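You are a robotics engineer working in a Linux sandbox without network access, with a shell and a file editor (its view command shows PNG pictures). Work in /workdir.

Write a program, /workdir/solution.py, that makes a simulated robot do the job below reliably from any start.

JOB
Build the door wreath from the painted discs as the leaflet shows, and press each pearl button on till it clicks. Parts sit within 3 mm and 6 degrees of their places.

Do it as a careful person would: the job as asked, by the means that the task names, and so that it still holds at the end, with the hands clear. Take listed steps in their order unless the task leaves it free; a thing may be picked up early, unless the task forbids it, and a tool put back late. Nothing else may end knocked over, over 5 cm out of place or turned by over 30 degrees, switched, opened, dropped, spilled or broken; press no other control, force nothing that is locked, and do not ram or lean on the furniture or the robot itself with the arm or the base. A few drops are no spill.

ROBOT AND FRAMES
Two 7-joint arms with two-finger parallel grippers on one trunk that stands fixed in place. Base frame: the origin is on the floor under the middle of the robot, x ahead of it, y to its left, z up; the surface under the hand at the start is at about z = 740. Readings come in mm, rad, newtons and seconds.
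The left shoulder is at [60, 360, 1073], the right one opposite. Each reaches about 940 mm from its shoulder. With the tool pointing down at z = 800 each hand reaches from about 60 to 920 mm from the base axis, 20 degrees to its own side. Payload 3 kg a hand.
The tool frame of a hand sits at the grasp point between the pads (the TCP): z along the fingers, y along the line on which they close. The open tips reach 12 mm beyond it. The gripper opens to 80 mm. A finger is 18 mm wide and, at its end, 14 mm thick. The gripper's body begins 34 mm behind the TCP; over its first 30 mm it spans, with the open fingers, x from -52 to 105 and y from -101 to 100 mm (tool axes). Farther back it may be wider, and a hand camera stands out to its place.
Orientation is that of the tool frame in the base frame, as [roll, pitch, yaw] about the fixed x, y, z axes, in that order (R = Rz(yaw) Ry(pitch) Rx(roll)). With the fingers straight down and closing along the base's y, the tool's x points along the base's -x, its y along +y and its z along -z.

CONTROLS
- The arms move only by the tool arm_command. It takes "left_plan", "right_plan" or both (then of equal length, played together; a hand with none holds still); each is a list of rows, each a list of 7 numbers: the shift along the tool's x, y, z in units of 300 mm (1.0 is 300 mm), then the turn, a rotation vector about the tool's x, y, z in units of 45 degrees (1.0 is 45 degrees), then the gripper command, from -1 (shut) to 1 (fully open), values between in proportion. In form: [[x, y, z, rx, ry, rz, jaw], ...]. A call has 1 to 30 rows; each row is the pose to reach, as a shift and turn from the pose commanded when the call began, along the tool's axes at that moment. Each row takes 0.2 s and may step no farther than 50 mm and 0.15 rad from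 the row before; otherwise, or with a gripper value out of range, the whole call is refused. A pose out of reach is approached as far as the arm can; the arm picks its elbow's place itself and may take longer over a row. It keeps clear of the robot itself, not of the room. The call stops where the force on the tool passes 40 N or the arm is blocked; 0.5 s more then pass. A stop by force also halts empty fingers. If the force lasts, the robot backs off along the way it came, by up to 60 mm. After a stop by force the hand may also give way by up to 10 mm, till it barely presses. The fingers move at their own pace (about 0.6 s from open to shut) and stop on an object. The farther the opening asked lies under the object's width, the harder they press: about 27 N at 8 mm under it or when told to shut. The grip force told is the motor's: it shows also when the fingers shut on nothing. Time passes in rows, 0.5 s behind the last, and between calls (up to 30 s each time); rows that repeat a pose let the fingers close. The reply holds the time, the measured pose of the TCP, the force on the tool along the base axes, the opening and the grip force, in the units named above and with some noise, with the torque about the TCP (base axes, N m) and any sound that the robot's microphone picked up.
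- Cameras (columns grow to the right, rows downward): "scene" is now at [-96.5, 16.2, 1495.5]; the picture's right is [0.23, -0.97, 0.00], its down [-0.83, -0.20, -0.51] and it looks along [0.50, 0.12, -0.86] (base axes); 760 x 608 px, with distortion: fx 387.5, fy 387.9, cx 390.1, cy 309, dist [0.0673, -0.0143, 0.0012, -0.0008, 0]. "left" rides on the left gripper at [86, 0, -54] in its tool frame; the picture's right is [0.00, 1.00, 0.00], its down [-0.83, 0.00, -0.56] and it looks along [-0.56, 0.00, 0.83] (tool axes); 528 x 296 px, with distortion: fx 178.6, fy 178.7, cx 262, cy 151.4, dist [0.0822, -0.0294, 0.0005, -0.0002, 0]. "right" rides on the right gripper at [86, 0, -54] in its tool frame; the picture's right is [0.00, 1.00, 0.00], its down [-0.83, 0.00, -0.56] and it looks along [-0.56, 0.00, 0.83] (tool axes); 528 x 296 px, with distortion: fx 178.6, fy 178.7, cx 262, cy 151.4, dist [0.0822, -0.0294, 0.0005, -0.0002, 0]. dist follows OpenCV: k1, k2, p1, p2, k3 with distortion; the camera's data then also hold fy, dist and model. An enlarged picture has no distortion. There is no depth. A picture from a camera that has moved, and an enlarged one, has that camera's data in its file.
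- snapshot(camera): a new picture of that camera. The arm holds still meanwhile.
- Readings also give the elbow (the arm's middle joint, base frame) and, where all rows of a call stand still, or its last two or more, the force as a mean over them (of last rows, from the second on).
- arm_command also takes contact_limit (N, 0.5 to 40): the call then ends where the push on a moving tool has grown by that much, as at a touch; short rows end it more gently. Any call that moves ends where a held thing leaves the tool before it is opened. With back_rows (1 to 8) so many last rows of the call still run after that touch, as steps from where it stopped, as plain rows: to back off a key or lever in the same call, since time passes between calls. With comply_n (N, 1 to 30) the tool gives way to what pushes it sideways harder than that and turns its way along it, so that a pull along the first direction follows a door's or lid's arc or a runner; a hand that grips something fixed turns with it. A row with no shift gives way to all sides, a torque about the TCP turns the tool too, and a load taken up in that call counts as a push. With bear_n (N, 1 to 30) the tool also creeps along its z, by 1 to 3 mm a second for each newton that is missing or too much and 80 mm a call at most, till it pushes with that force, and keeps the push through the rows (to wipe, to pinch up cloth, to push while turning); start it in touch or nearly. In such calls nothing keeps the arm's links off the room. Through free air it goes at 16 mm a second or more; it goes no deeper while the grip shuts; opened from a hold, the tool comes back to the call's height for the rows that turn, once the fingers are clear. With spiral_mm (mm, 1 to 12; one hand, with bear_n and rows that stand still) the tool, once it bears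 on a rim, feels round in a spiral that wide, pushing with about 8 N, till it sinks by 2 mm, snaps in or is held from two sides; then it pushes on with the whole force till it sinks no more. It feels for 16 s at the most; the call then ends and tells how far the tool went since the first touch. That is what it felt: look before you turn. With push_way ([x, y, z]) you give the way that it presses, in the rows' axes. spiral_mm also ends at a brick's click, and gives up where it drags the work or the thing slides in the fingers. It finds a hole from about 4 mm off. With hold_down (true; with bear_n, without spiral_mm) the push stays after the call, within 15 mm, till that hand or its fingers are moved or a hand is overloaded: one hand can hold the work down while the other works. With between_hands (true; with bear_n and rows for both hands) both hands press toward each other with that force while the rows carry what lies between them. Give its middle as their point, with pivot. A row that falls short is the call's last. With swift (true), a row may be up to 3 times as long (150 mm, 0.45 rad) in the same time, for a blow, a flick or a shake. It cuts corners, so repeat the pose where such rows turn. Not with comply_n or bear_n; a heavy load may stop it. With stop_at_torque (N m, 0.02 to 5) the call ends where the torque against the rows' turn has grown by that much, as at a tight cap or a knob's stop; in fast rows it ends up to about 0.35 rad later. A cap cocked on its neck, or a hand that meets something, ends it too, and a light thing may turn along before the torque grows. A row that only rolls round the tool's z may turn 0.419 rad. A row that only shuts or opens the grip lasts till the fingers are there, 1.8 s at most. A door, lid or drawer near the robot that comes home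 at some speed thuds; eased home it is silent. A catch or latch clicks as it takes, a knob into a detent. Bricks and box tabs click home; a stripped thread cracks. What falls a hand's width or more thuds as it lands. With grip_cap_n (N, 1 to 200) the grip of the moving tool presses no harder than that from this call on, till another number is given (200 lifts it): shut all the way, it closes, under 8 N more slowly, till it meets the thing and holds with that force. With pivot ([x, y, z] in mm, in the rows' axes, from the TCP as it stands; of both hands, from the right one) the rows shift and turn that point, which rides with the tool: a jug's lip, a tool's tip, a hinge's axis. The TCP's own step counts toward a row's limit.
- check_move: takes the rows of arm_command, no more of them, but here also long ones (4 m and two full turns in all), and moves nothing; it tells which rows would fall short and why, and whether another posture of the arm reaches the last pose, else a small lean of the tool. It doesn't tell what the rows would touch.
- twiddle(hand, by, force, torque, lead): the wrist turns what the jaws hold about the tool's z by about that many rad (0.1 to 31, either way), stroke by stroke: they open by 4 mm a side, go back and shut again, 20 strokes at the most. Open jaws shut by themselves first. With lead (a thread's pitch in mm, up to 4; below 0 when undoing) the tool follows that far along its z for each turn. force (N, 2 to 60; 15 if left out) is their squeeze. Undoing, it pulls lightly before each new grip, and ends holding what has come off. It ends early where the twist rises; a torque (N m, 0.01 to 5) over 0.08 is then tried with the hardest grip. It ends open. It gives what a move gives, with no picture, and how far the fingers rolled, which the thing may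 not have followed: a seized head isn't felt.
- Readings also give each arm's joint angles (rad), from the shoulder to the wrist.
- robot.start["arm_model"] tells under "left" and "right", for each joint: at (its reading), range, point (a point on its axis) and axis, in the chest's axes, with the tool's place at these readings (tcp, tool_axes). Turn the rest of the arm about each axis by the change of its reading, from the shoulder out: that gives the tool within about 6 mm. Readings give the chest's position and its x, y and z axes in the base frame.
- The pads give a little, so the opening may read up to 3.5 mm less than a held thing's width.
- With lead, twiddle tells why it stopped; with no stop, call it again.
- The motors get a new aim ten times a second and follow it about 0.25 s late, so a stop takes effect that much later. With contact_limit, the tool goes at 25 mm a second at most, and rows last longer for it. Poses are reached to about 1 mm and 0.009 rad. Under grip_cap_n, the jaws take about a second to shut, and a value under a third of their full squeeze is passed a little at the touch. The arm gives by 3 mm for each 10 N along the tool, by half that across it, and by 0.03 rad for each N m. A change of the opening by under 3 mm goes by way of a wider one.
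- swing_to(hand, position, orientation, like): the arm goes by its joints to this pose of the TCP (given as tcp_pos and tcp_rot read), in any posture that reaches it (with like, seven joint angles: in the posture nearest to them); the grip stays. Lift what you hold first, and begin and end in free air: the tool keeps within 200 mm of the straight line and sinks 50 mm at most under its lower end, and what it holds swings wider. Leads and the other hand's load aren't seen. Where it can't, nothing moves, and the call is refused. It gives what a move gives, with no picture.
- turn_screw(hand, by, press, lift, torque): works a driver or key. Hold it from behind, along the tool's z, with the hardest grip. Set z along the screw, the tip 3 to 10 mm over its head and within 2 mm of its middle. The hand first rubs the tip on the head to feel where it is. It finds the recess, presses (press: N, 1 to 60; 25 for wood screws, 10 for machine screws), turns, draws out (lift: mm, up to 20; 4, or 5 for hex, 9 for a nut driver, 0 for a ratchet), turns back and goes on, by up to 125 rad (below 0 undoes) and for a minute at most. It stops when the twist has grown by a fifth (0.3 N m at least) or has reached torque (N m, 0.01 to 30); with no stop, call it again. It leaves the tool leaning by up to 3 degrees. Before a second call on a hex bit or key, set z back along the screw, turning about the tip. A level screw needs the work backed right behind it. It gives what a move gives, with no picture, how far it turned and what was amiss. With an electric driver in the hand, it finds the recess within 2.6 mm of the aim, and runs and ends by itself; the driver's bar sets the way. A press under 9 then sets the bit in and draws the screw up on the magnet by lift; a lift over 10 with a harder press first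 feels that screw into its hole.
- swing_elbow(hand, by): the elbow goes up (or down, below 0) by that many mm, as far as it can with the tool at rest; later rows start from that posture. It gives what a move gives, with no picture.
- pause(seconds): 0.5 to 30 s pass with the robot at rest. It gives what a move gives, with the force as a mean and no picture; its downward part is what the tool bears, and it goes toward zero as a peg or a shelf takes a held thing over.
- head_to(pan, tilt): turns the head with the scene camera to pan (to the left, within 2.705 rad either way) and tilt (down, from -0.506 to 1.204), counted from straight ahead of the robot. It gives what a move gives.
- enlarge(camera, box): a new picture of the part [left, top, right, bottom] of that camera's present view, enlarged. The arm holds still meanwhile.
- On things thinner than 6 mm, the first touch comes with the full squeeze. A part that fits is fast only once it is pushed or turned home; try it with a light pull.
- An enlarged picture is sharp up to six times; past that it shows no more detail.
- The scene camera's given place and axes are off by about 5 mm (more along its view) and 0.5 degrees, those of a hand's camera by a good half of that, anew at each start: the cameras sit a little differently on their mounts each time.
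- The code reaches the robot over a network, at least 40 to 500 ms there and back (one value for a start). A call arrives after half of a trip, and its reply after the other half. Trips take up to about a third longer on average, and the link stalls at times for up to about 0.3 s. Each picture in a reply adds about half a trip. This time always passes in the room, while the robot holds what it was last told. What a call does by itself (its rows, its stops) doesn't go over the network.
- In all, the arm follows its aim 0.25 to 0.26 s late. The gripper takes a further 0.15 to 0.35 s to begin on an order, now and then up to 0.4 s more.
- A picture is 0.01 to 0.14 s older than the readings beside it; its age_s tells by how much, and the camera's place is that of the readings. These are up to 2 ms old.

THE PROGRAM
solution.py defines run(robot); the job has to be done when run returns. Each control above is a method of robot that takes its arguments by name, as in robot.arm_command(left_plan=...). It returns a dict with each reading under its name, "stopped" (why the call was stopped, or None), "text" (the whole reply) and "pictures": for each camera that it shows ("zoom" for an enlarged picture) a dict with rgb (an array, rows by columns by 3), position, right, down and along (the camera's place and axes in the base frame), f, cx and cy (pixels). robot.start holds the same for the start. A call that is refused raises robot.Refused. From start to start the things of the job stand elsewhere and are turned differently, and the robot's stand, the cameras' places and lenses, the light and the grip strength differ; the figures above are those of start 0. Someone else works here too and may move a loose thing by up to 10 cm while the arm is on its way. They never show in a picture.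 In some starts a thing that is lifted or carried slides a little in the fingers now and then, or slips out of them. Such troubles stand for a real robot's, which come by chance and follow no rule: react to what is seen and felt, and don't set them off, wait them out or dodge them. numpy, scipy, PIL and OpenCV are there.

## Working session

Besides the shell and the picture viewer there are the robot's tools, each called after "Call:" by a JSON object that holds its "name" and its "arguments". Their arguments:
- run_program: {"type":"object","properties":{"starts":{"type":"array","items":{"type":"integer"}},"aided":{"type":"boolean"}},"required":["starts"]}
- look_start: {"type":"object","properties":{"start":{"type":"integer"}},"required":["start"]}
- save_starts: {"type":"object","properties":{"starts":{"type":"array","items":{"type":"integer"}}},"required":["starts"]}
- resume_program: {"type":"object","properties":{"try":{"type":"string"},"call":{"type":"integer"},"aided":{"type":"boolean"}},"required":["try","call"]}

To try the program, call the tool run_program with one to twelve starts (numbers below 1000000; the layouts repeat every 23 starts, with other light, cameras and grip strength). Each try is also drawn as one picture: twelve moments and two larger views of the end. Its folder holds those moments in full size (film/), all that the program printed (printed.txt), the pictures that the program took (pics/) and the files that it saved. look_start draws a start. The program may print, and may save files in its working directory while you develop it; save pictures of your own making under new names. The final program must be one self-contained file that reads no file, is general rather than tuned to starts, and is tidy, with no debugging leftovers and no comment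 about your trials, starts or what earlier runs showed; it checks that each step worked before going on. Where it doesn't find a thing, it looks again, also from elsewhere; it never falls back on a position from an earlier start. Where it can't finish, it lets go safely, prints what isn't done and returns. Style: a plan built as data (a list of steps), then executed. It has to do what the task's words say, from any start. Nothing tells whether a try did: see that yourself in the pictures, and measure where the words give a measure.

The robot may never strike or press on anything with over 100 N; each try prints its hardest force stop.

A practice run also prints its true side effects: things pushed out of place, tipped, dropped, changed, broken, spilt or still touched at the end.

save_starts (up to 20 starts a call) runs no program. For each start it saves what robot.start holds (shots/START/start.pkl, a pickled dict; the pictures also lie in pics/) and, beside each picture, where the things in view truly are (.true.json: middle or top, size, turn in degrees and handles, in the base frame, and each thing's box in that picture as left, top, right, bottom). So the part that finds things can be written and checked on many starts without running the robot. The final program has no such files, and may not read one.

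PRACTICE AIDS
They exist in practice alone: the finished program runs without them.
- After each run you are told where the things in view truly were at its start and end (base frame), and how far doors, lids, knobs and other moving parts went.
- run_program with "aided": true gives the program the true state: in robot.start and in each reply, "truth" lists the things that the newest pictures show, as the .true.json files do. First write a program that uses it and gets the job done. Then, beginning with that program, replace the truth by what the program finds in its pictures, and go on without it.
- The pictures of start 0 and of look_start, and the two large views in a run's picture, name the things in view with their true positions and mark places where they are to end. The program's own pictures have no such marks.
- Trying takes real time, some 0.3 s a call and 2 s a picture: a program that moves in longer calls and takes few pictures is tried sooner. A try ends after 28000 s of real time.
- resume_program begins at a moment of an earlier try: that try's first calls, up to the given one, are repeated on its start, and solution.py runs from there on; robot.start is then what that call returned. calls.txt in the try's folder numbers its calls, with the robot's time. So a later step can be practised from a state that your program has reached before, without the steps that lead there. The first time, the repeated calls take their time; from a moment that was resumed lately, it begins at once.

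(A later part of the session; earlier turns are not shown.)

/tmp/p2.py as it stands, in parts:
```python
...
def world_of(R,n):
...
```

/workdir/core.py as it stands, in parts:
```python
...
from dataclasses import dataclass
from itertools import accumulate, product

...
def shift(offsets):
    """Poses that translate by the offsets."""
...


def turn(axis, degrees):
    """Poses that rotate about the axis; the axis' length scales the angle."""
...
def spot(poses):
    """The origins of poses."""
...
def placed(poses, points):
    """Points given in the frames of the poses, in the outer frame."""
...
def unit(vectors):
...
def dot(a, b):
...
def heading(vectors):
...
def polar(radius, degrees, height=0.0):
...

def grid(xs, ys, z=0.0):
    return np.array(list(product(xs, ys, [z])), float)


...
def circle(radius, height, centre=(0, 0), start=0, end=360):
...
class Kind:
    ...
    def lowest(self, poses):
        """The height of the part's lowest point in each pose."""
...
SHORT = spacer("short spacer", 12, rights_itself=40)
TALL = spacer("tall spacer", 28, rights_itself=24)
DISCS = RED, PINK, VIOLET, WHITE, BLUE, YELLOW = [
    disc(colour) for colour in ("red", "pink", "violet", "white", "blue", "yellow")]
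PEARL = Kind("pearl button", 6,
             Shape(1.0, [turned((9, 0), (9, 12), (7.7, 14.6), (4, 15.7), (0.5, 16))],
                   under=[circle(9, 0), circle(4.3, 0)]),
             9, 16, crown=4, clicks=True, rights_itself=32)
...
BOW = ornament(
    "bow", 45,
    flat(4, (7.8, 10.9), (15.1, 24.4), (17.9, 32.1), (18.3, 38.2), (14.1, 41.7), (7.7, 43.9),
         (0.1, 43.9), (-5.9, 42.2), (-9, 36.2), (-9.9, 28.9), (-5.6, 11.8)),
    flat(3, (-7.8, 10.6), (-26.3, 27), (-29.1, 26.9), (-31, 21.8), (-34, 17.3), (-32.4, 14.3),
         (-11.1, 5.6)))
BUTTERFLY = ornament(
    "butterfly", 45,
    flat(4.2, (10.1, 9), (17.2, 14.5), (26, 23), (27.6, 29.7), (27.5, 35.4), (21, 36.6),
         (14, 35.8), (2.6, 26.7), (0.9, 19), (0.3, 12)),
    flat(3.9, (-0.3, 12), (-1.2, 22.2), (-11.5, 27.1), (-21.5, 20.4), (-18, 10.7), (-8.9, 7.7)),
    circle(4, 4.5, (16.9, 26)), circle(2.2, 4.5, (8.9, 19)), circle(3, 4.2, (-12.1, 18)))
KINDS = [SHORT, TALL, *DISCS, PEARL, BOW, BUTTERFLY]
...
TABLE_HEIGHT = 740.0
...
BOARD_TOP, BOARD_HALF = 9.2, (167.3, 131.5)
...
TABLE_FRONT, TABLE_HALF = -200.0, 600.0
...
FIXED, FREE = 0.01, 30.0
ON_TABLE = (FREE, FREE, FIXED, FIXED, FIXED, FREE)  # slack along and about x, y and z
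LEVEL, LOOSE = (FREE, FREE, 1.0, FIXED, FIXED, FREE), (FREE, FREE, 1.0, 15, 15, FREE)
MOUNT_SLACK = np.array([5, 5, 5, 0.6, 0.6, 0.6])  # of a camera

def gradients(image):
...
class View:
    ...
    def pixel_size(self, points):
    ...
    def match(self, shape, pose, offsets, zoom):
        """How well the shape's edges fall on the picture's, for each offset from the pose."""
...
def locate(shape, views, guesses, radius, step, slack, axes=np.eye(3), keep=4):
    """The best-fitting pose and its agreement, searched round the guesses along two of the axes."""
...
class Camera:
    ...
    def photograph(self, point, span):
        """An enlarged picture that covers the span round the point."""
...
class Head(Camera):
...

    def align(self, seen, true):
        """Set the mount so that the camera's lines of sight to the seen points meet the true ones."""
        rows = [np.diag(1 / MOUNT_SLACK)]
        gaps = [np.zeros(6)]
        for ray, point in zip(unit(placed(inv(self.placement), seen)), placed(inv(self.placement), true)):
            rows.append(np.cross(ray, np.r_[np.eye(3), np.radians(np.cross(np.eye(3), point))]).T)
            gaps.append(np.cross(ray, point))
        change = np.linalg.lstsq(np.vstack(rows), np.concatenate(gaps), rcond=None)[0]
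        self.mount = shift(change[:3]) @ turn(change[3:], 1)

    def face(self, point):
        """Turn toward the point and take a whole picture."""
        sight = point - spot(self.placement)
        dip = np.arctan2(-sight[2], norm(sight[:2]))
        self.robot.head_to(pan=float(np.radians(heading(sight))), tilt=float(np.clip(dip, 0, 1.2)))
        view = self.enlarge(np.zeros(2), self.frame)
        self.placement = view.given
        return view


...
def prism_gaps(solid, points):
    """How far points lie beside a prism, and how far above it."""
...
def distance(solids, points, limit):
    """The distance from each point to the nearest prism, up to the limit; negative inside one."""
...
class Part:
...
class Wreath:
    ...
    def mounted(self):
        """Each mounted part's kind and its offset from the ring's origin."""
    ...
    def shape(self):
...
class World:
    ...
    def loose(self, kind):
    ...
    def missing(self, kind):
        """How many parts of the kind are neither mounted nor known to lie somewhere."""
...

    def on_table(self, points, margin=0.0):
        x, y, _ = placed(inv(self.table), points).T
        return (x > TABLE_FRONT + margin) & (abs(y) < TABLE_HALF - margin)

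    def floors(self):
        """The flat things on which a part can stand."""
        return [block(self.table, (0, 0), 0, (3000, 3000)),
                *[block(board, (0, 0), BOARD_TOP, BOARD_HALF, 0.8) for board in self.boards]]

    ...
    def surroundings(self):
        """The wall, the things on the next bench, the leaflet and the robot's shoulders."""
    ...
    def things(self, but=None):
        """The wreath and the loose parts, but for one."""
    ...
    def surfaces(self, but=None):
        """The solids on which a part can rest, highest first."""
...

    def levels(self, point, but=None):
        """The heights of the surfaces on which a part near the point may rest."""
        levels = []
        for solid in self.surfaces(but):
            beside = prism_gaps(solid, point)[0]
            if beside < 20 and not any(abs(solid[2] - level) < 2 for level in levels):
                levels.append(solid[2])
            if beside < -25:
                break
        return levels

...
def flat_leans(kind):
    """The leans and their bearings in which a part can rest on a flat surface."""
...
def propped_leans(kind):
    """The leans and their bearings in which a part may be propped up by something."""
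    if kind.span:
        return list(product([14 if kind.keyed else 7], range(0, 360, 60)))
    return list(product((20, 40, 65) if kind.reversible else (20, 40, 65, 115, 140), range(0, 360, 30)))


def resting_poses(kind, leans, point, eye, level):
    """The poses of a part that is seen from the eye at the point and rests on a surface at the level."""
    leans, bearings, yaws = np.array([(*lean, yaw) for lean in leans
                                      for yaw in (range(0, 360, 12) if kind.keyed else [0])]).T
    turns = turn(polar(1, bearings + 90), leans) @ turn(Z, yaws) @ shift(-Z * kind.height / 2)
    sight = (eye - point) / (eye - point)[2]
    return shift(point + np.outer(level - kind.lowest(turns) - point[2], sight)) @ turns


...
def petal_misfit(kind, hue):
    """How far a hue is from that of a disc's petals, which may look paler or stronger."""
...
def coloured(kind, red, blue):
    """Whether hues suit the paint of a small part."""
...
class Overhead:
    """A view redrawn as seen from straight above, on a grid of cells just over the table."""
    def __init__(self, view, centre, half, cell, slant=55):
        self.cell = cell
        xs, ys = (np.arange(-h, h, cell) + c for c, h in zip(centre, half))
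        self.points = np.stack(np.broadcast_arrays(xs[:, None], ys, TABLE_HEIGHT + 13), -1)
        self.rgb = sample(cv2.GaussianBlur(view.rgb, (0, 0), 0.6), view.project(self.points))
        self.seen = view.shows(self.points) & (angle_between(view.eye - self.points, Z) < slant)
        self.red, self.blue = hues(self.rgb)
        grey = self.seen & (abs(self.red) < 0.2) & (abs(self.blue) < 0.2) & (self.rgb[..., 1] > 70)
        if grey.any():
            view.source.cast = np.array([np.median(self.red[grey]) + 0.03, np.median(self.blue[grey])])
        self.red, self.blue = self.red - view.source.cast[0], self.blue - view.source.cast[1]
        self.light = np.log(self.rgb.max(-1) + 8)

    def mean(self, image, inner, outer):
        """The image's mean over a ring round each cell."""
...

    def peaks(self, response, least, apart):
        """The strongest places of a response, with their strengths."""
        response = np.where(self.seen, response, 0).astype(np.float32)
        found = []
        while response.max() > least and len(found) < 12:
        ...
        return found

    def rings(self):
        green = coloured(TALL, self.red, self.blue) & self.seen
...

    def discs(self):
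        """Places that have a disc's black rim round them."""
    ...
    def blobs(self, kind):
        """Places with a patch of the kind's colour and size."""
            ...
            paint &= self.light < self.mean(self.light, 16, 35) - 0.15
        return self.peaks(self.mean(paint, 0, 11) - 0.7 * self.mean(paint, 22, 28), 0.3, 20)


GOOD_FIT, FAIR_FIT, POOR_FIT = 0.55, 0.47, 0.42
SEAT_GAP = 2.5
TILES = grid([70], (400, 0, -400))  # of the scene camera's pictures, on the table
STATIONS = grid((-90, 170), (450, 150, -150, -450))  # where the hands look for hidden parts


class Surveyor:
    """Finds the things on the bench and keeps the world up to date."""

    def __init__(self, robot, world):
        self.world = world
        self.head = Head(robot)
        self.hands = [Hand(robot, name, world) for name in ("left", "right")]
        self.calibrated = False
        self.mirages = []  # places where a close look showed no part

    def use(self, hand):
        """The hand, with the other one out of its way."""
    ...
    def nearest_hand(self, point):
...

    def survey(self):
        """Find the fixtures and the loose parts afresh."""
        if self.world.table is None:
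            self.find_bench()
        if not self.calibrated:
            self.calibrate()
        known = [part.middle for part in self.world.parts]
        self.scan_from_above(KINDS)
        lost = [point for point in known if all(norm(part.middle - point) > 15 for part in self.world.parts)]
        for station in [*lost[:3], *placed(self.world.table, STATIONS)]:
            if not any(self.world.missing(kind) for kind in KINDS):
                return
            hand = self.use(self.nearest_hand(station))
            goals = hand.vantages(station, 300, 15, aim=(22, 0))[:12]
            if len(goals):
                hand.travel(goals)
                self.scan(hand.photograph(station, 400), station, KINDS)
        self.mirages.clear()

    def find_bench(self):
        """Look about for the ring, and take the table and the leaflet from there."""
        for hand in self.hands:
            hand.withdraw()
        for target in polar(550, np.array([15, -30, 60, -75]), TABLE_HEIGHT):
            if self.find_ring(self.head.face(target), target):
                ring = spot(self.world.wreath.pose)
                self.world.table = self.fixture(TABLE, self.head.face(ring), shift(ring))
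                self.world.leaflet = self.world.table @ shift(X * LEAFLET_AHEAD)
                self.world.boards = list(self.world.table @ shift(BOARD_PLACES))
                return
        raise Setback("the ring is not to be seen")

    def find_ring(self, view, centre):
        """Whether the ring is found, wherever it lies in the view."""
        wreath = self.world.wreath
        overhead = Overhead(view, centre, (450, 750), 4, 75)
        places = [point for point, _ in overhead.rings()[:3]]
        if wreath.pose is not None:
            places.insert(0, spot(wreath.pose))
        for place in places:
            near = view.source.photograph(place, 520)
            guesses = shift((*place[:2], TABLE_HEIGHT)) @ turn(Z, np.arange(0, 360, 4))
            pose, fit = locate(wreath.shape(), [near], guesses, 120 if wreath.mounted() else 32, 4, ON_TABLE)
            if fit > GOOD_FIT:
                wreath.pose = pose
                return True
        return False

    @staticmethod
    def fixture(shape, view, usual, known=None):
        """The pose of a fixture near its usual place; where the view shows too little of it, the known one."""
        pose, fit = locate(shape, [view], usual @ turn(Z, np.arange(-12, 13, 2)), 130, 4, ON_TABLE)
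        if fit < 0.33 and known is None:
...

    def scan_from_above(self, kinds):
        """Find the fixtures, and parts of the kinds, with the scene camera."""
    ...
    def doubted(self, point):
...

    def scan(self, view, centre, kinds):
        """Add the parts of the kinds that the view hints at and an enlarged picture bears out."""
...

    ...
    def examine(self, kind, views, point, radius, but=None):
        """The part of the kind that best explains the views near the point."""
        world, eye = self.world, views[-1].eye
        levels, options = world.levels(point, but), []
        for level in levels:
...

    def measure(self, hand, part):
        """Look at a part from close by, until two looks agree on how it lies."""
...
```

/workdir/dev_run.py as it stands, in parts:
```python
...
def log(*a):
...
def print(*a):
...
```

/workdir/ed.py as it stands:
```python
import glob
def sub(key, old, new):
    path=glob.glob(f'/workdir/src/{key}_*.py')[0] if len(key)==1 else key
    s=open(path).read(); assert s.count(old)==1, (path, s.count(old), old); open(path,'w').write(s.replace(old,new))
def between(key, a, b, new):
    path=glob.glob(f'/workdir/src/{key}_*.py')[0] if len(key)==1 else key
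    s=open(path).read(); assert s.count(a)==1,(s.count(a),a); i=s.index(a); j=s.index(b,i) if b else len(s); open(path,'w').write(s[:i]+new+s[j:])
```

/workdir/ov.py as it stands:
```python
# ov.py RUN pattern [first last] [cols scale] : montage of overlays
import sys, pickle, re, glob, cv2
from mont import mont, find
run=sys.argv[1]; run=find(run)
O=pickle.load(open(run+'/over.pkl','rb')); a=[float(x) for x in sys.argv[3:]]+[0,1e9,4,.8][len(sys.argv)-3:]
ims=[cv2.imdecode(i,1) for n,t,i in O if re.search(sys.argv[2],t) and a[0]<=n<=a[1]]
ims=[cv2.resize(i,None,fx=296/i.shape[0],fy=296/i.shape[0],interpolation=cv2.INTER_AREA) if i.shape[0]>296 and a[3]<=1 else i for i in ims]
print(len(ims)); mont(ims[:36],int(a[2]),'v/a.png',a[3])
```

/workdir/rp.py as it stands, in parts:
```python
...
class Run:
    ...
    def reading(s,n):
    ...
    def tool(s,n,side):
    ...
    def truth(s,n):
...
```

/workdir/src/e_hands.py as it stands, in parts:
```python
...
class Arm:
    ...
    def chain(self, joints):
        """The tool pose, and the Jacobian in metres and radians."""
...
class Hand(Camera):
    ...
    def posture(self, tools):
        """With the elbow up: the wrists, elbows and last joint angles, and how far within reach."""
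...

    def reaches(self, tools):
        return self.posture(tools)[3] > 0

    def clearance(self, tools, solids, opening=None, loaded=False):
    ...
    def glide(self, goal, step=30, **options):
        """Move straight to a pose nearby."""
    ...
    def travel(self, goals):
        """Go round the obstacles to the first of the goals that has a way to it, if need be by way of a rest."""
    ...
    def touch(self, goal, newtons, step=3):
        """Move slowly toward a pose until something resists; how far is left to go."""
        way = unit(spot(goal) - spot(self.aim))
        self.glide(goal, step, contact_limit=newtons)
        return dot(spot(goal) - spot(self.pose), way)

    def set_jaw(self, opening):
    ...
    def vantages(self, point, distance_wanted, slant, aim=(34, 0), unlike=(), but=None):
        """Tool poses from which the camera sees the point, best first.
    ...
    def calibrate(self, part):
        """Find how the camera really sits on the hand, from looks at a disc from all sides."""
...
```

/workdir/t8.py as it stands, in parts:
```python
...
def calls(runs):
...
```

```bash
cd /workdir && cat > /tmp/r4.py <<'E'
import sys; sys.path.insert(0,'/workdir'); sys.path.insert(0,'/tmp')
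from rp import *
R=Run('13.8')
for n in (375,377,378,379,405,407,408,437,438,440):
    name,kw,c=R.calls[n]; r=R.reading(n)
    print(n,name,len(kw.get('left_plan',[])),r['clock'],r['left_tcp_pos'],r['left_gripper_width'],r['left_wrist_force'],np.array(r['left_joint angles']),r['left_elbow'],c.get('stopped'))
print(R.calls[378][2]['text'][:900])
E
python3 /tmp/r4.py; ls runs/013_start8/pics | head -3;  python3 ov.py 13.8 'confirm|measure' 373 437 3 1.0
```

```text
375 arm_command 10 675.2 [618.4, 348.1, 796.6] 28.7 [-0.1, 0.6, -0.5] [-0.01  0.5   0.03  2.17 -0.03  0.46 -2.18] [285.3, 361.6, 1310.0] None
377 arm_command 4 677.2 [618.1, 346.3, 774.7] 28.7 [0.0, -0.2, -0.7] [-0.01  0.56  0.03  2.16 -0.04  0.42 -2.17] [297.5, 358.4, 1297.0] None
378 arm_command 8 679.6 [617.4, 345.1, 756.3] 28.7 [-0.1, -0.6, -0.6] [-0.01  0.6   0.03  2.15 -0.04  0.39 -2.17] [306.6, 362.5, 1284.0] None
379 arm_command 6 681.6 [616.5, 346.1, 780.6] 28.7 [0.8, -0.4, 0.6] [ 0.01  0.54  0.01  2.17 -0.02  0.43 -2.19] [295.3, 358.5, 1302.7] None
405 arm_command 12 721.5 [619.8, 350.5, 807.8] 25.4 [0.3, -0.2, -0.7] [-0.05  0.48  0.06  2.17 -0.06  0.49  0.32] [279.9, 365.5, 1315.0] None
407 arm_command 4 723.5 [618.3, 350.1, 784.1] 25.4 [-0.3, 0.9, -0.2] [-0.04  0.54  0.05  2.16 -0.07  0.45  0.33] [292.5, 366.1, 1303.5] None
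408 arm_command 8 725.8 [619.5, 350.7, 764.6] 25.4 [0.6, 0.0, -0.1] [-0.04  0.59  0.05  2.15 -0.07  0.41  0.33] [303.6, 364.0, 1292.9] None
437 arm_command 4 770.5 [624.5, 345.8, 785.6] 25.4 [0.0, 0.6, -0.5] [-0.26  0.55  0.24  2.21 -0.21  0.3  -0.38] [289.3, 400.5, 1300.7] None
438 arm_command 8 772.9 [625.2, 346.0, 765.2] 25.4 [0.3, 0.8, 0.4] [-0.24  0.6   0.22  2.19 -0.23  0.26 -0.37] [303.1, 401.3, 1289.3] None
440 arm_command 12 777.4 [649.5, 320.5, 764.5] 17.3 [0.5, 0.1, 0.1] [-0.18  0.65  0.21  2.1  -0.22  0.31 -0.33] [312.9, 389.3, 1275.8] None
clock: 679.6
left_tcp_pos: [617.4, 345.1, 756.3]
left_tcp_rot: [-3.142, 0.0, 0.911]
left_wrist_force: [-0.1, -0.6, -0.6]
left_torque: [0.01, -0.01, 0.03]
left_gripper_width: 28.7
left_gripper_force: 0.1
left_joint angles: [-0.01, 0.602, 0.031, 2.149, -0.045, 0.391, -2.171]
left_elbow: [306.6, 362.5, 1284.0]
right_tcp_pos: [420.4, -479.8, 1092.4]
right_tcp_rot: [-3.142, -0.002, -3.14]
right_wrist_force: [1.2, -0.1, -0.5]
right_torque: [0.03, 0.03, 0.02]
right_gripper_width: 37.0
right_gripper_force: 0.0
right_joint angles: [-0.316, -0.536, -0.003, 2.543, -0.003, 1.138, -0.319]
right_elbow: [-25.3, -332.2, 1386.1]
left joints allow a turn about the tool's z of: [2.094, -5.061]
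chest position: [0.2, -0.0, 1072.9]
chest axes: [[1.0, 0.0, 0.0], [0.0, 1.0, 0.0], [0.0, 0.0, 1.0]]
head pan, tilt: [0.284, 0.885]
000_left.json
000_left.png
000_right.json
6
```

View /workdir/v/a.png

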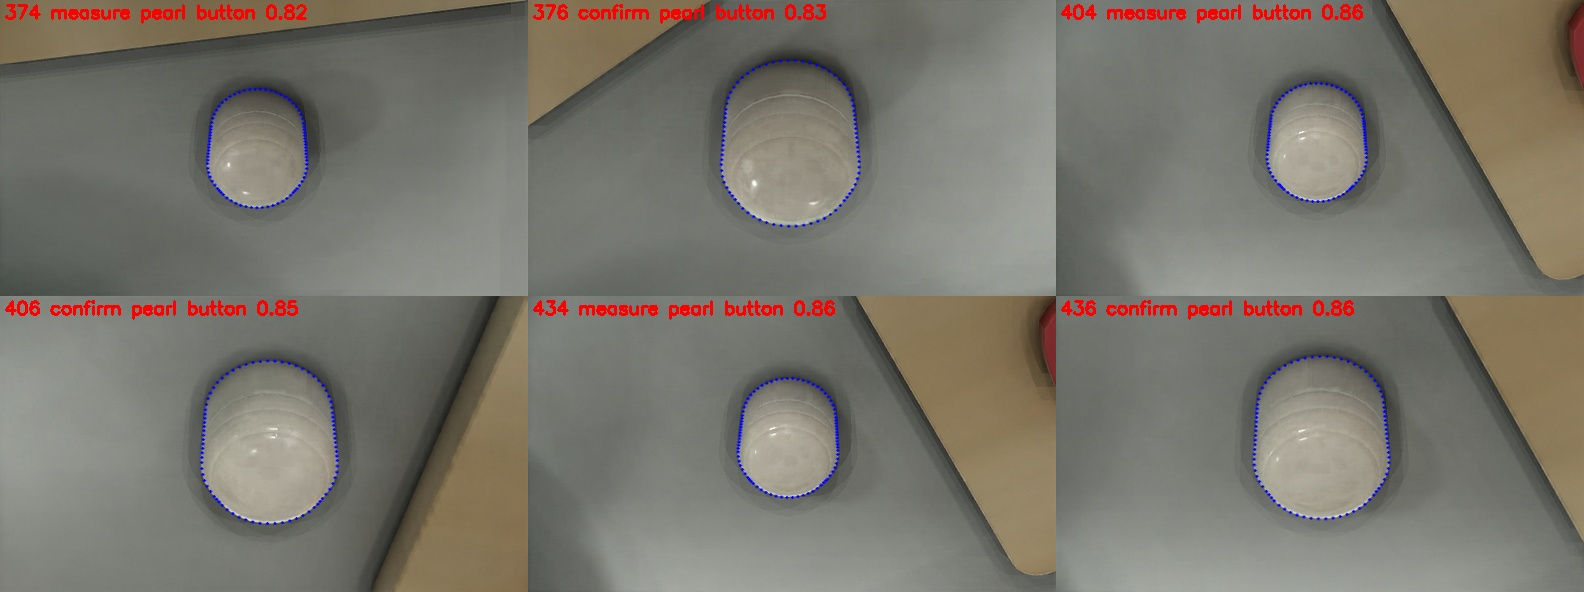

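```bash
cd /workdir && for k in 7 10; do grep -n -E "SLIDE|thud" runs/013_start$k/log.txt | cut -c1-200 | head -8; done; cat > /tmp/r5.py <<'E'
import sys; sys.path.insert(0,'/workdir'); sys.path.insert(0,'/tmp')
from rp import *
from p2 import world_of
import re
for k in ('13.7','13.10'):
    R=Run(k)
    for m in re.finditer(r'\[(\d+) \d+s\] HEARD heard: thud',R.log):
        n=int(m[1]); W=world_of(R,n); print(k,n,'table',spot(W.table),heading(W.table[:3,0]))
        for q in range(n-5,n+1):
            name,kw,c=R.calls[q]; r=R.reading(q); s='left' if 'left_plan' in kw or kw.get('camera')=='left' else 'right'
            T=R.tool(q,s); near=[t for t in R.truth(q) if norm((t['centre']-spot(T))[:2])<70]
            print('  ',q,name,s,placed(inv(W.table),spot(T)[None])[0],r[s+'_gripper_width'],c.get('stopped') and c['stopped'][:40],[(t['name'][:5],placed(inv(W.table),np.array([t['centre']],float))[0].round(),t['tilt']) for t in near])
E
python3 /tmp/r5.py
```

```text
408:[520 798s]    choose pearl button at [602.8  84.  748. ] tilt 0: left direct False cost -5.9 width 18.0 play 4 tool [606.6  86.2 763.4  56.6   3.5  -6.1] SLIDE [-17.5  30.3   0. ] (2.7 cpu)
424:[540 833s]    choose pearl button at [279.3 525.8 748. ] tilt 0: left direct False cost -6.3 width 18.0 play 4 tool [279.  524.7 764.6  38.1 -20.3   5.4] SLIDE [-33.8   9.1   0. ] (0.5 cpu)
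428:[546 850s]    choose pearl button at [279.6 525.4 748. ] tilt 0: left direct False cost -5.8 width 18.0 play 4 tool [279.3 524.2 764.6  38.2 -20.3   5.4] SLIDE [-33.8   9.1   0. ] (0.4 cpu)
432:[553 866s] HEARD heard: thud
433:[554 868s] HEARD heard: thud
681:[909 1423s]    choose pearl button at [498.2 110.8 749. ] tilt 90: left direct False cost 7.8 width 23.9 play 4 tool [499.3 109.  765.  -30.3  30.3  17.5] SLIDE [33.8 -9.1  0. ] (1.5 cpu)
878:[1164 1761s]    choose pearl button at [498.3 111.  749. ] tilt 90: left direct False cost 7.8 width 23.9 play 4 tool [499.3 109.1 765.  -30.3  30.3  17.5] SLIDE [33.8 -9.1  0. ] (0.9 cpu)
970:[1288 1928s]    choose pearl button at [498.4 111.2 749. ] tilt 90: left direct False cost 7.8 width 23.9 play 4 tool [499.4 109.4 765.  -30.3  30.3  17.5] SLIDE [33.8 -9.1  0. ] (1.7 cpu)
117:[147 217s]    choose short spacer at [274.8 437.7 750.9] tilt 90: left direct False cost -5.0 width 12.5 play 4 tool [ 275.4  439.7  769.7 -125.3  -33.8    9.1] SLIDE [-30.3  17.5   0. ] (0.4 cpu)
120:[151 228s]    choose short spacer at [275.1 437.5 750.9] tilt 90: left direct False cost -5.3 width 12.8 play 4 tool [ 275.6  439.6  769.7 -125.3  -33.8    9.1] SLIDE [-30.3  17.5   0. ] (0.2 cpu)
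124:[169 256s] HEARD heard: thud, thud
13.7 553 table [447.22 236.36 740.  ] 0.026949893780998952
   548 enlarge left [-168.88  288.21   69.01] 26.1 None [('pearl', array([-168.,  290.,    8.]), 0)]
   549 arm_command left [-169.08  288.12   45.41] 26.1 None [('pearl', array([-168.,  290.,    8.]), 0)]
   550 arm_command left [-168.38  288.72   24.61] 26.1 None [('pearl', array([-168.,  290.,    8.]), 0)]
   551 arm_command left [-168.28  288.82   24.61] 17.4 None [('pearl', array([-168.,  290.,    8.]), 0)]
   552 arm_command left [-201.38  298.13   24.52] 17.4 None [('pearl', array([-201.,  299.,    8.]), 0)]
   553 arm_command left [-201.28  298.03   24.42] 28.5 None []
13.7 554 table [447.22 236.36 740.  ] 0.026949893780998952
   549 arm_command left [-169.08  288.12   45.41] 26.1 None [('pearl', array([-168.,  290.,    8.]), 0)]
   550 arm_command left [-168.38  288.72   24.61] 26.1 None [('pearl', array([-168.,  290.,    8.]), 0)]
   551 arm_command left [-168.28  288.82   24.61] 17.4 None [('pearl', array([-168.,  290.,    8.]), 0)]
   552 arm_command left [-201.38  298.13   24.52] 17.4 None [('pearl', array([-201.,  299.,    8.]), 0)]
   553 arm_command left [-201.28  298.03   24.42] 28.5 None []
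   554 arm_command left [-202.08  297.83   59.52] 28.5 None []
13.10 169 table [447.51 136.11 740.  ] 0.027111693782512068
   164 arm_command left [-170.97  303.57   57.7 ] 21.3 None [('short', array([-173.,  301.,   10.]), 90)]
   165 arm_command left [-171.57  304.17   29.8 ] 21.3 None [('short', array([-173.,  301.,   10.]), 90)]
   166 arm_command left [-171.57  304.07   29.9 ] 11.5 None [('short', array([-172.,  301.,   10.]), 89)]
   167 arm_command left [-202.06  322.28   29.8 ] 11.5 None [('short', array([-203.,  319.,   10.]), 90)]
   168 arm_command left [-202.06  322.28   29.8 ] 22.7 None [('short', array([-205.,  318.,    9.]), 105)]
   169 arm_command left [-202.96  321.88   64.2 ] 22.7 None []
```

```bash
cd /workdir && cat > /tmp/r6.py <<'E'
import re,glob,collections,numpy as np
S=collections.defaultdict(list)
for d in sorted(glob.glob('/workdir/runs/01[23]_*')):
    seen=set()
    for l in open(d+'/log.txt'):
        m=re.search(r'sightings (.*?) (scene|left|right) 1 \[(.*?)\] tilt (\d+) fit ([\d.]+) (.*)',l)
        if not m: continue
        p=np.array(m[3].split(),float); key=(m[1],m[2],tuple((p//8).astype(int)))
        if key in seen: continue
        seen.add(key)
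        kind='disc' if 'disc' in m[1] else m[1]
        t=re.search(r'TRUE (.*?) err \[(.*?)\]',m[6])
        ok=bool(t) and kind.split()[0] in t[1] and np.linalg.norm(np.array(t[2].split(),float))<20
        S[kind,m[2]=='scene',ok].append(float(m[5]))
for k in sorted(S): 
    a=np.array(S[k]); print(k,len(a),np.histogram(a,[0,.35,.42,.47,.51,.55,.6,.7,1.5])[0])
E
python3 /tmp/r6.py
```

```text
('bow', False, False) 15 [15  0  0  0  0  0  0  0]
('bow', True, False) 4 [3 1 0 0 0 0 0 0]
('bow', True, np.True_) 16 [ 0  0  0  0  0  0  0 16]
('butterfly', False, False) 1 [1 0 0 0 0 0 0 0]
('butterfly', False, np.True_) 1 [0 0 0 0 0 0 0 1]
('butterfly', True, np.False_) 4 [3 1 0 0 0 0 0 0]
('butterfly', True, np.True_) 18 [ 1  2  0  0  0  0  0 15]
('disc', False, np.True_) 1 [0 0 0 0 0 0 0 1]
('disc', True, False) 6 [5 0 0 0 0 0 1 0]
('disc', True, np.True_) 181 [  0   0   1   0   1   0   1 178]
('pearl button', False, False) 254 [128  83  21   9   7   1   1   4]
('pearl button', False, np.True_) 5 [1 0 0 0 0 0 3 1]
('pearl button', True, False) 284 [95 78 27  4  5  8 36 31]
('pearl button', True, np.True_) 19 [ 0  0  0  0  0  2 12  5]
('short spacer', False, False) 11 [10  1  0  0  0  0  0  0]
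('short spacer', False, np.True_) 7 [1 0 0 0 0 0 1 5]
('short spacer', True, False) 12 [9 3 0 0 0 0 0 0]
('short spacer', True, np.True_) 57 [ 6  3  3  1  0  0  1 43]
('tall spacer', False, False) 13 [12  1  0  0  0  0  0  0]
('tall spacer', False, np.True_) 5 [1 1 1 1 0 0 0 1]
('tall spacer', True, False) 2 [0 2 0 0 0 0 0 0]
('tall spacer', True, np.True_) 61 [ 1 10  1  1  0  0  1 47]
```

```bash
cd /workdir && cp -r src old/src_run13 && cat > /tmp/e1.py <<'E'
import sys; sys.path.insert(0,'/workdir')
from ed import *
# ---- geometry
sub('a','''def grid(xs, ys, z=0.0):''','''def sighted(point, eye, heights):
    """The points at these heights on the line from the eye through the point."""
    return point + np.multiply.outer((heights - point[2]) / (eye - point)[2], eye - point)


def grid(xs, ys, z=0.0):''')
# ---- head
between('c','''    def align(self, seen, true):''','''    def face(self, point):''','''    def align(self, seen, true):
        """Trim the mount so that the camera's lines of sight to the seen points meet the true ones."""
        inward = inv(self.placement @ self.mount)
        rows, gaps = [np.diag(1 / MOUNT_SLACK)], [np.zeros(6)]
        for ray, point in zip(unit(placed(inward, seen)), placed(inward, true)):
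            rows.append(np.cross(ray, np.r_[np.eye(3), np.radians(np.cross(np.eye(3), point))]).T)
            gaps.append(np.cross(ray, point))
        change = np.linalg.lstsq(np.vstack(rows), np.concatenate(gaps), rcond=None)[0]
        self.mount = self.mount @ shift(change[:3]) @ turn(change[3:], 1)

''')
# ---- world
between('d','''    def on_table(self, points, margin=0.0):''','''    def floors(self):''','''    def edge_gap(self, points):
        """How far the points are inside the table's front and side edges."""
        local = (points - spot(self.table)) @ self.table[:3, :3]
        return np.minimum(local[..., 0] - TABLE_FRONT, TABLE_HALF - abs(local[..., 1]))

''')
between('d','''    def levels(self, point, but=None):''',None,'''    def levels(self, point, eye, but=None):
        """The heights of the surfaces on which a part may rest that is seen from the eye at the point."""
        levels = []
        for solid in self.surfaces(but):
            beside = prism_gaps(solid, sighted(point, eye, solid[2] + 8))[0]
            if beside < 20 and not any(abs(solid[2] - level) < 2 for level in levels):
                levels.append(solid[2])
            if beside < -25:
                break
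        return levels

    def bears(self, part, level, but=None):
        """Whether the part could lie flat at the level: on a surface there, and clear of the higher ones."""
        girth = 0.7 * part.kind.span or min(part.kind.radius, part.kind.height / 2) - 4
        for solid in self.surfaces(but):
            overhangs = solid[2] > level + 20 and not part.kind.span
            if not overhangs and prism_gaps(solid, part.middle)[0] < (girth if solid[2] > level + 2 else 3):
                return abs(solid[2] - level) <= 2
        return False

    def hidden(self, point, eye, on_top=False):
        """Whether something known covers the point, as seen from the eye. On top, it may lie on a surface."""
        heights = TABLE_HEIGHT + np.r_[np.arange(260, 79, -10), np.arange(76, 12, -3), BOARD_TOP + 0.7]
        line = sighted(point, eye, heights[heights < eye[2]])
        if on_top:
            line = line[np.cumsum(distance(self.surfaces(), line - 3 * Z, 5) < 0) == 0]
        return distance(self.surroundings() + self.things(), line, 5).min(initial=5) < 0.5


''')
# ---- hands
sub('e','''    def reaches(self, tools):
        return self.posture(tools)[3] > 0
''','''    def reaches(self, tools, spare=0.0):
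        return self.posture(tools)[3] > spare
''')
sub('e','''        """Move slowly toward a pose until something resists; how far is left to go."""
        way = unit(spot(goal) - spot(self.aim))
        self.glide(goal, step, contact_limit=newtons)
        return dot(spot(goal) - spot(self.pose), way)
''','''        """Move slowly toward a pose; how far was left to go when something resisted, if anything did."""
        way = unit(spot(goal) - spot(self.aim))
        stopped = self.glide(goal, step, contact_limit=newtons)["stopped"]
        return dot(spot(goal) - spot(self.pose), way) if stopped else 0.0
''')
# ---- finding
sub('f','''    sight = (eye - point) / (eye - point)[2]
    return shift(point + np.outer(level - kind.lowest(turns) - point[2], sight)) @ turns
''','''    return shift(sighted(point, eye, level - kind.lowest(turns))) @ turns
''')
sub('f','''        return list(product([14 if kind.keyed else 7], range(0, 360, 60)))
''','''        return list(product((14, 32) if kind.keyed else (7, 18, 30), range(0, 360, 60)))
''')
sub('f','''        self.cell = cell
''','''        self.view, self.cell = view, cell
''')
between('f','''    def peaks(self, response, least, apart):''','''    def rings(self):''','''    def peaks(self, response, least, apart, most=12):
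        """The places where a response is strongest."""
        response = np.where(self.seen, response, 0).astype(np.float32)
        found = []
        while response.max() > least and len(found) < most:
            cell = np.unravel_index(response.argmax(), response.shape)
            found.append(self.points[cell])
            cv2.circle(response, (int(cell[1]), int(cell[0])), int(apart / self.cell), 0, -1)
        return found

''')
sub('f','''        return self.peaks(self.mean(paint, 0, 11) - 0.7 * self.mean(paint, 22, 28), 0.3, 20)
''','''        return self.peaks(self.mean(paint, 0, 11) - 0.7 * self.mean(paint, 22, 28), 0.3, 20)

    def outlines(self, kind):
        """Places with the colour and the outline of a small part, whatever it lies on."""
        edges = np.hypot(*gradients(self.light)) > 0.015
        suits = (self.mean(coloured(kind, self.red, self.blue), 0, 6) > 0.6) & (self.mean(edges, 7, 14) > 0.2)
        cells, response = np.argwhere(suits & self.seen), np.zeros(self.seen.shape)
        patches = cells // 60 @ [100, 1]
        zoom = min(1, round(self.view.pixel_size(self.points.mean((0, 1))), 2))
        for patch in np.unique(patches):
            rows, columns = cells[patches == patch].T
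            points = self.points[rows, columns]
            poses = resting_poses(kind, flat_leans(kind), points.mean(0), self.view.eye, TABLE_HEIGHT + 5)
            response[rows, columns] = np.max([self.view.match(kind.shape, pose, points - points.mean(0), zoom)
                                              for pose in poses], axis=0)
        return self.peaks(response, 0.3, 15, most=30)
''')
# ---- survey
sub('g','''        self.mirages = []  # places where a close look showed no part
''','''        self.mirages = []  # places where a close look showed no part
        self.losses = []  # places where a part went missing
''')
between('g','''    def survey(self):''','''    def find_bench(self):''','''    def survey(self):
        """Find the fixtures and the loose parts afresh. What is not in plain view is searched for."""
        world = self.world
        if world.table is None:
            self.find_bench()
        if not self.calibrated:
            self.calibrate()
        known = [part.middle for part in world.parts]
        tiles = self.scan_from_above(KINDS)
        self.losses += [point for point in known if all(norm(part.middle - point) > 15 for part in world.parts)]
        self.verify()
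        for view, centre in chain(zip(tiles, placed(world.table, TILES)), self.searches()):
            self.scan(view, centre, KINDS, on_top=False)
            self.scan(view, centre, KINDS, on_top=True)
            self.verify()
        self.losses.clear()
        if world.incomplete():
            self.mirages.clear()

    def searches(self):
        """While a part is missing: pictures from the hands, and their centres. Where it was lost comes first."""
        ring = spot(self.world.wreath.pose)
        round_wreath = [(ring + polar(110, bearing), ring + polar(240, bearing, 200)) for bearing in range(0, 360, 60)]
        overhead = [(point, None) for point in [*self.losses[:3], ring, *placed(self.world.table, STATIONS)]]
        for point, eye in overhead + round_wreath:
            if not self.world.incomplete():
                return
            hand = self.use(self.nearest_hand(point))
            goals = hand.vantages(point, 300, 15, aim=(22, 0)) if eye is None else hand.vantages(point, 200, 45, like=eye)
            if len(goals):
                hand.travel(goals[:12])
                yield hand.photograph(point, 400 if eye is None else 260), point

    def verify(self):
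        """Take a close look at the parts that were seen only faintly; those that are not there are forgotten."""
        for part in [part for part in self.world.parts if part.fit < GOOD_FIT]:
            self.measure(self.use(self.nearest_hand(part.middle)), part)

''')
between('g','''    def find_ring(self, view, centre):''','''    @staticmethod
    def fixture(''','''    def find_ring(self, view, centre):
        """Whether the ring is found, wherever it lies in the view. Its size tells how far off the camera is."""
        wreath = self.world.wreath
        places = Overhead(view, centre, (450, 750), 4, 75).rings()[:3]
        if wreath.pose is not None:
            places.insert(0, spot(wreath.pose))
        for place in places:
            near = self.head.photograph(place, 520)
            thirds = shift((*place[:2], TABLE_HEIGHT)) @ turn(Z, np.arange(0, 360, 4).reshape(3, -1))
            pose, fit = max((locate(wreath.shape(), [near], guesses, 120 if wreath.mounted() else 32, 4,
                                    ON_TABLE if self.calibrated else ANY_HEIGHT, keep=2) for guesses in thirds),
                            key=lambda option: option[1])
            if fit > GOOD_FIT:
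                error = shift(sighted(spot(pose), near.eye, TABLE_HEIGHT) - spot(pose))
                self.head.mount = inv(near.given) @ error @ near.camera
                wreath.pose = error @ pose
                return True
        return False

''')
sub('c','''LEVEL, LOOSE = (FREE, FREE, 1.0, FIXED, FIXED, FREE), (FREE, FREE, 1.0, 15, 15, FREE)
''','''LEVEL = (FREE, FREE, 1.0, FIXED, FIXED, FREE)
ANY_HEIGHT = (FREE, FREE, 8.0, FIXED, FIXED, FREE)
LOOSE = (FREE, FREE, 1.0, 15, 15, FREE)
''')
between('g','''    def scan(self, view, centre, kinds):''','''    @staticmethod
    def petal_hue''','''    def scan(self, view, centre, kinds, on_top=False):
        """Add the parts of the kinds that the view hints at and an enlarged picture bears out.

        On top, those are looked for that lie on the wreath or on another part.
        """
        world, overhead = self.world, Overhead(view, centre, (300, 300), 1.5, 55 if view.tool is not None else 70)
        wanted = [kind for kind in DISCS if kind in kinds and world.missing(kind)]
        if wanted:
            found = list(self.sightings(view, overhead.discs(), wanted[0], on_top))
            misfits = [[petal_misfit(kind, self.petal_hue(part, near)) for kind in wanted] for part, near in found]
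            for row, column in zip(*linear_sum_assignment(np.reshape(misfits, (-1, len(wanted))))):
                if misfits[row][column] < 0.2:
                    world.parts.append(Part(wanted[column], found[row][0].pose, found[row][0].fit))
        for kind in (BOW, BUTTERFLY, TALL, SHORT, PEARL):
            if kind in kinds and not world.all_seen(kind):
                hints = overhead.outlines(kind) if on_top and not kind.span else overhead.blobs(kind)
                for part, _ in self.sightings(view, hints, kind, on_top):
                    world.parts.append(part)
                    if world.missing(kind) < 0:
                        world.parts.remove(min(world.loose(kind), key=lambda other: other.fit))
                    if world.all_seen(kind):
                        break

    def sightings(self, view, hints, kind, on_top):
        """The new parts of the kind at the hinted places, each with its enlarged picture."""
        world = self.world
        fresh = (point for point in hints if world.edge_gap(point) > -10 and not world.hidden(point, view.eye, on_top))
        for point in islice(fresh, 5 if on_top else None):
            near = view.source.photograph(point, 2.4 * kind.extent + 30)
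            part = self.examine(kind, [near], point, 8 + kind.span / 4)
            known = any(norm((part.middle - other.middle)[:2]) < 14 for other in world.loose(kind))
            known |= world.hidden(part.middle, view.eye, on_top=True) and on_top
            if part.fit > FAIR_FIT and not known and not (self.calibrated and self.doubted(part.middle)):
                yield part, near

''')
sub('d','''    def edge_gap(self, points):''','''    def all_seen(self, kind):
        """Whether every part of the kind is accounted for, beyond doubt."""
        return not self.missing(kind) and all(part.fit > 0.6 for part in self.loose(kind))

    def incomplete(self):
        return any(self.missing(kind) for kind in KINDS)

    def edge_gap(self, points):''')
sub('g','levels, options = world.levels(point, but), []','levels, options = world.levels(point, eye, but), []')
sub('a','from itertools import accumulate, product','from itertools import accumulate, chain, islice, product')
E
python3 /tmp/e1.py; grep -n "on_table\|measure(" src/*.py
```

```text
src/g_survey.py:64:            self.measure(self.use(self.nearest_hand(part.middle)), part)
src/g_survey.py:212:    def measure(self, hand, part):
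src/h_planning.py:211:        return points, costs + 4 * ~world.on_table(points, 130)
src/i_builder.py:67:                self.surveyor.measure(self.surveyor.use(self.surveyor.nearest_hand(part.middle)), part)
src/i_builder.py:72:            self.surveyor.measure(hand, part)
```

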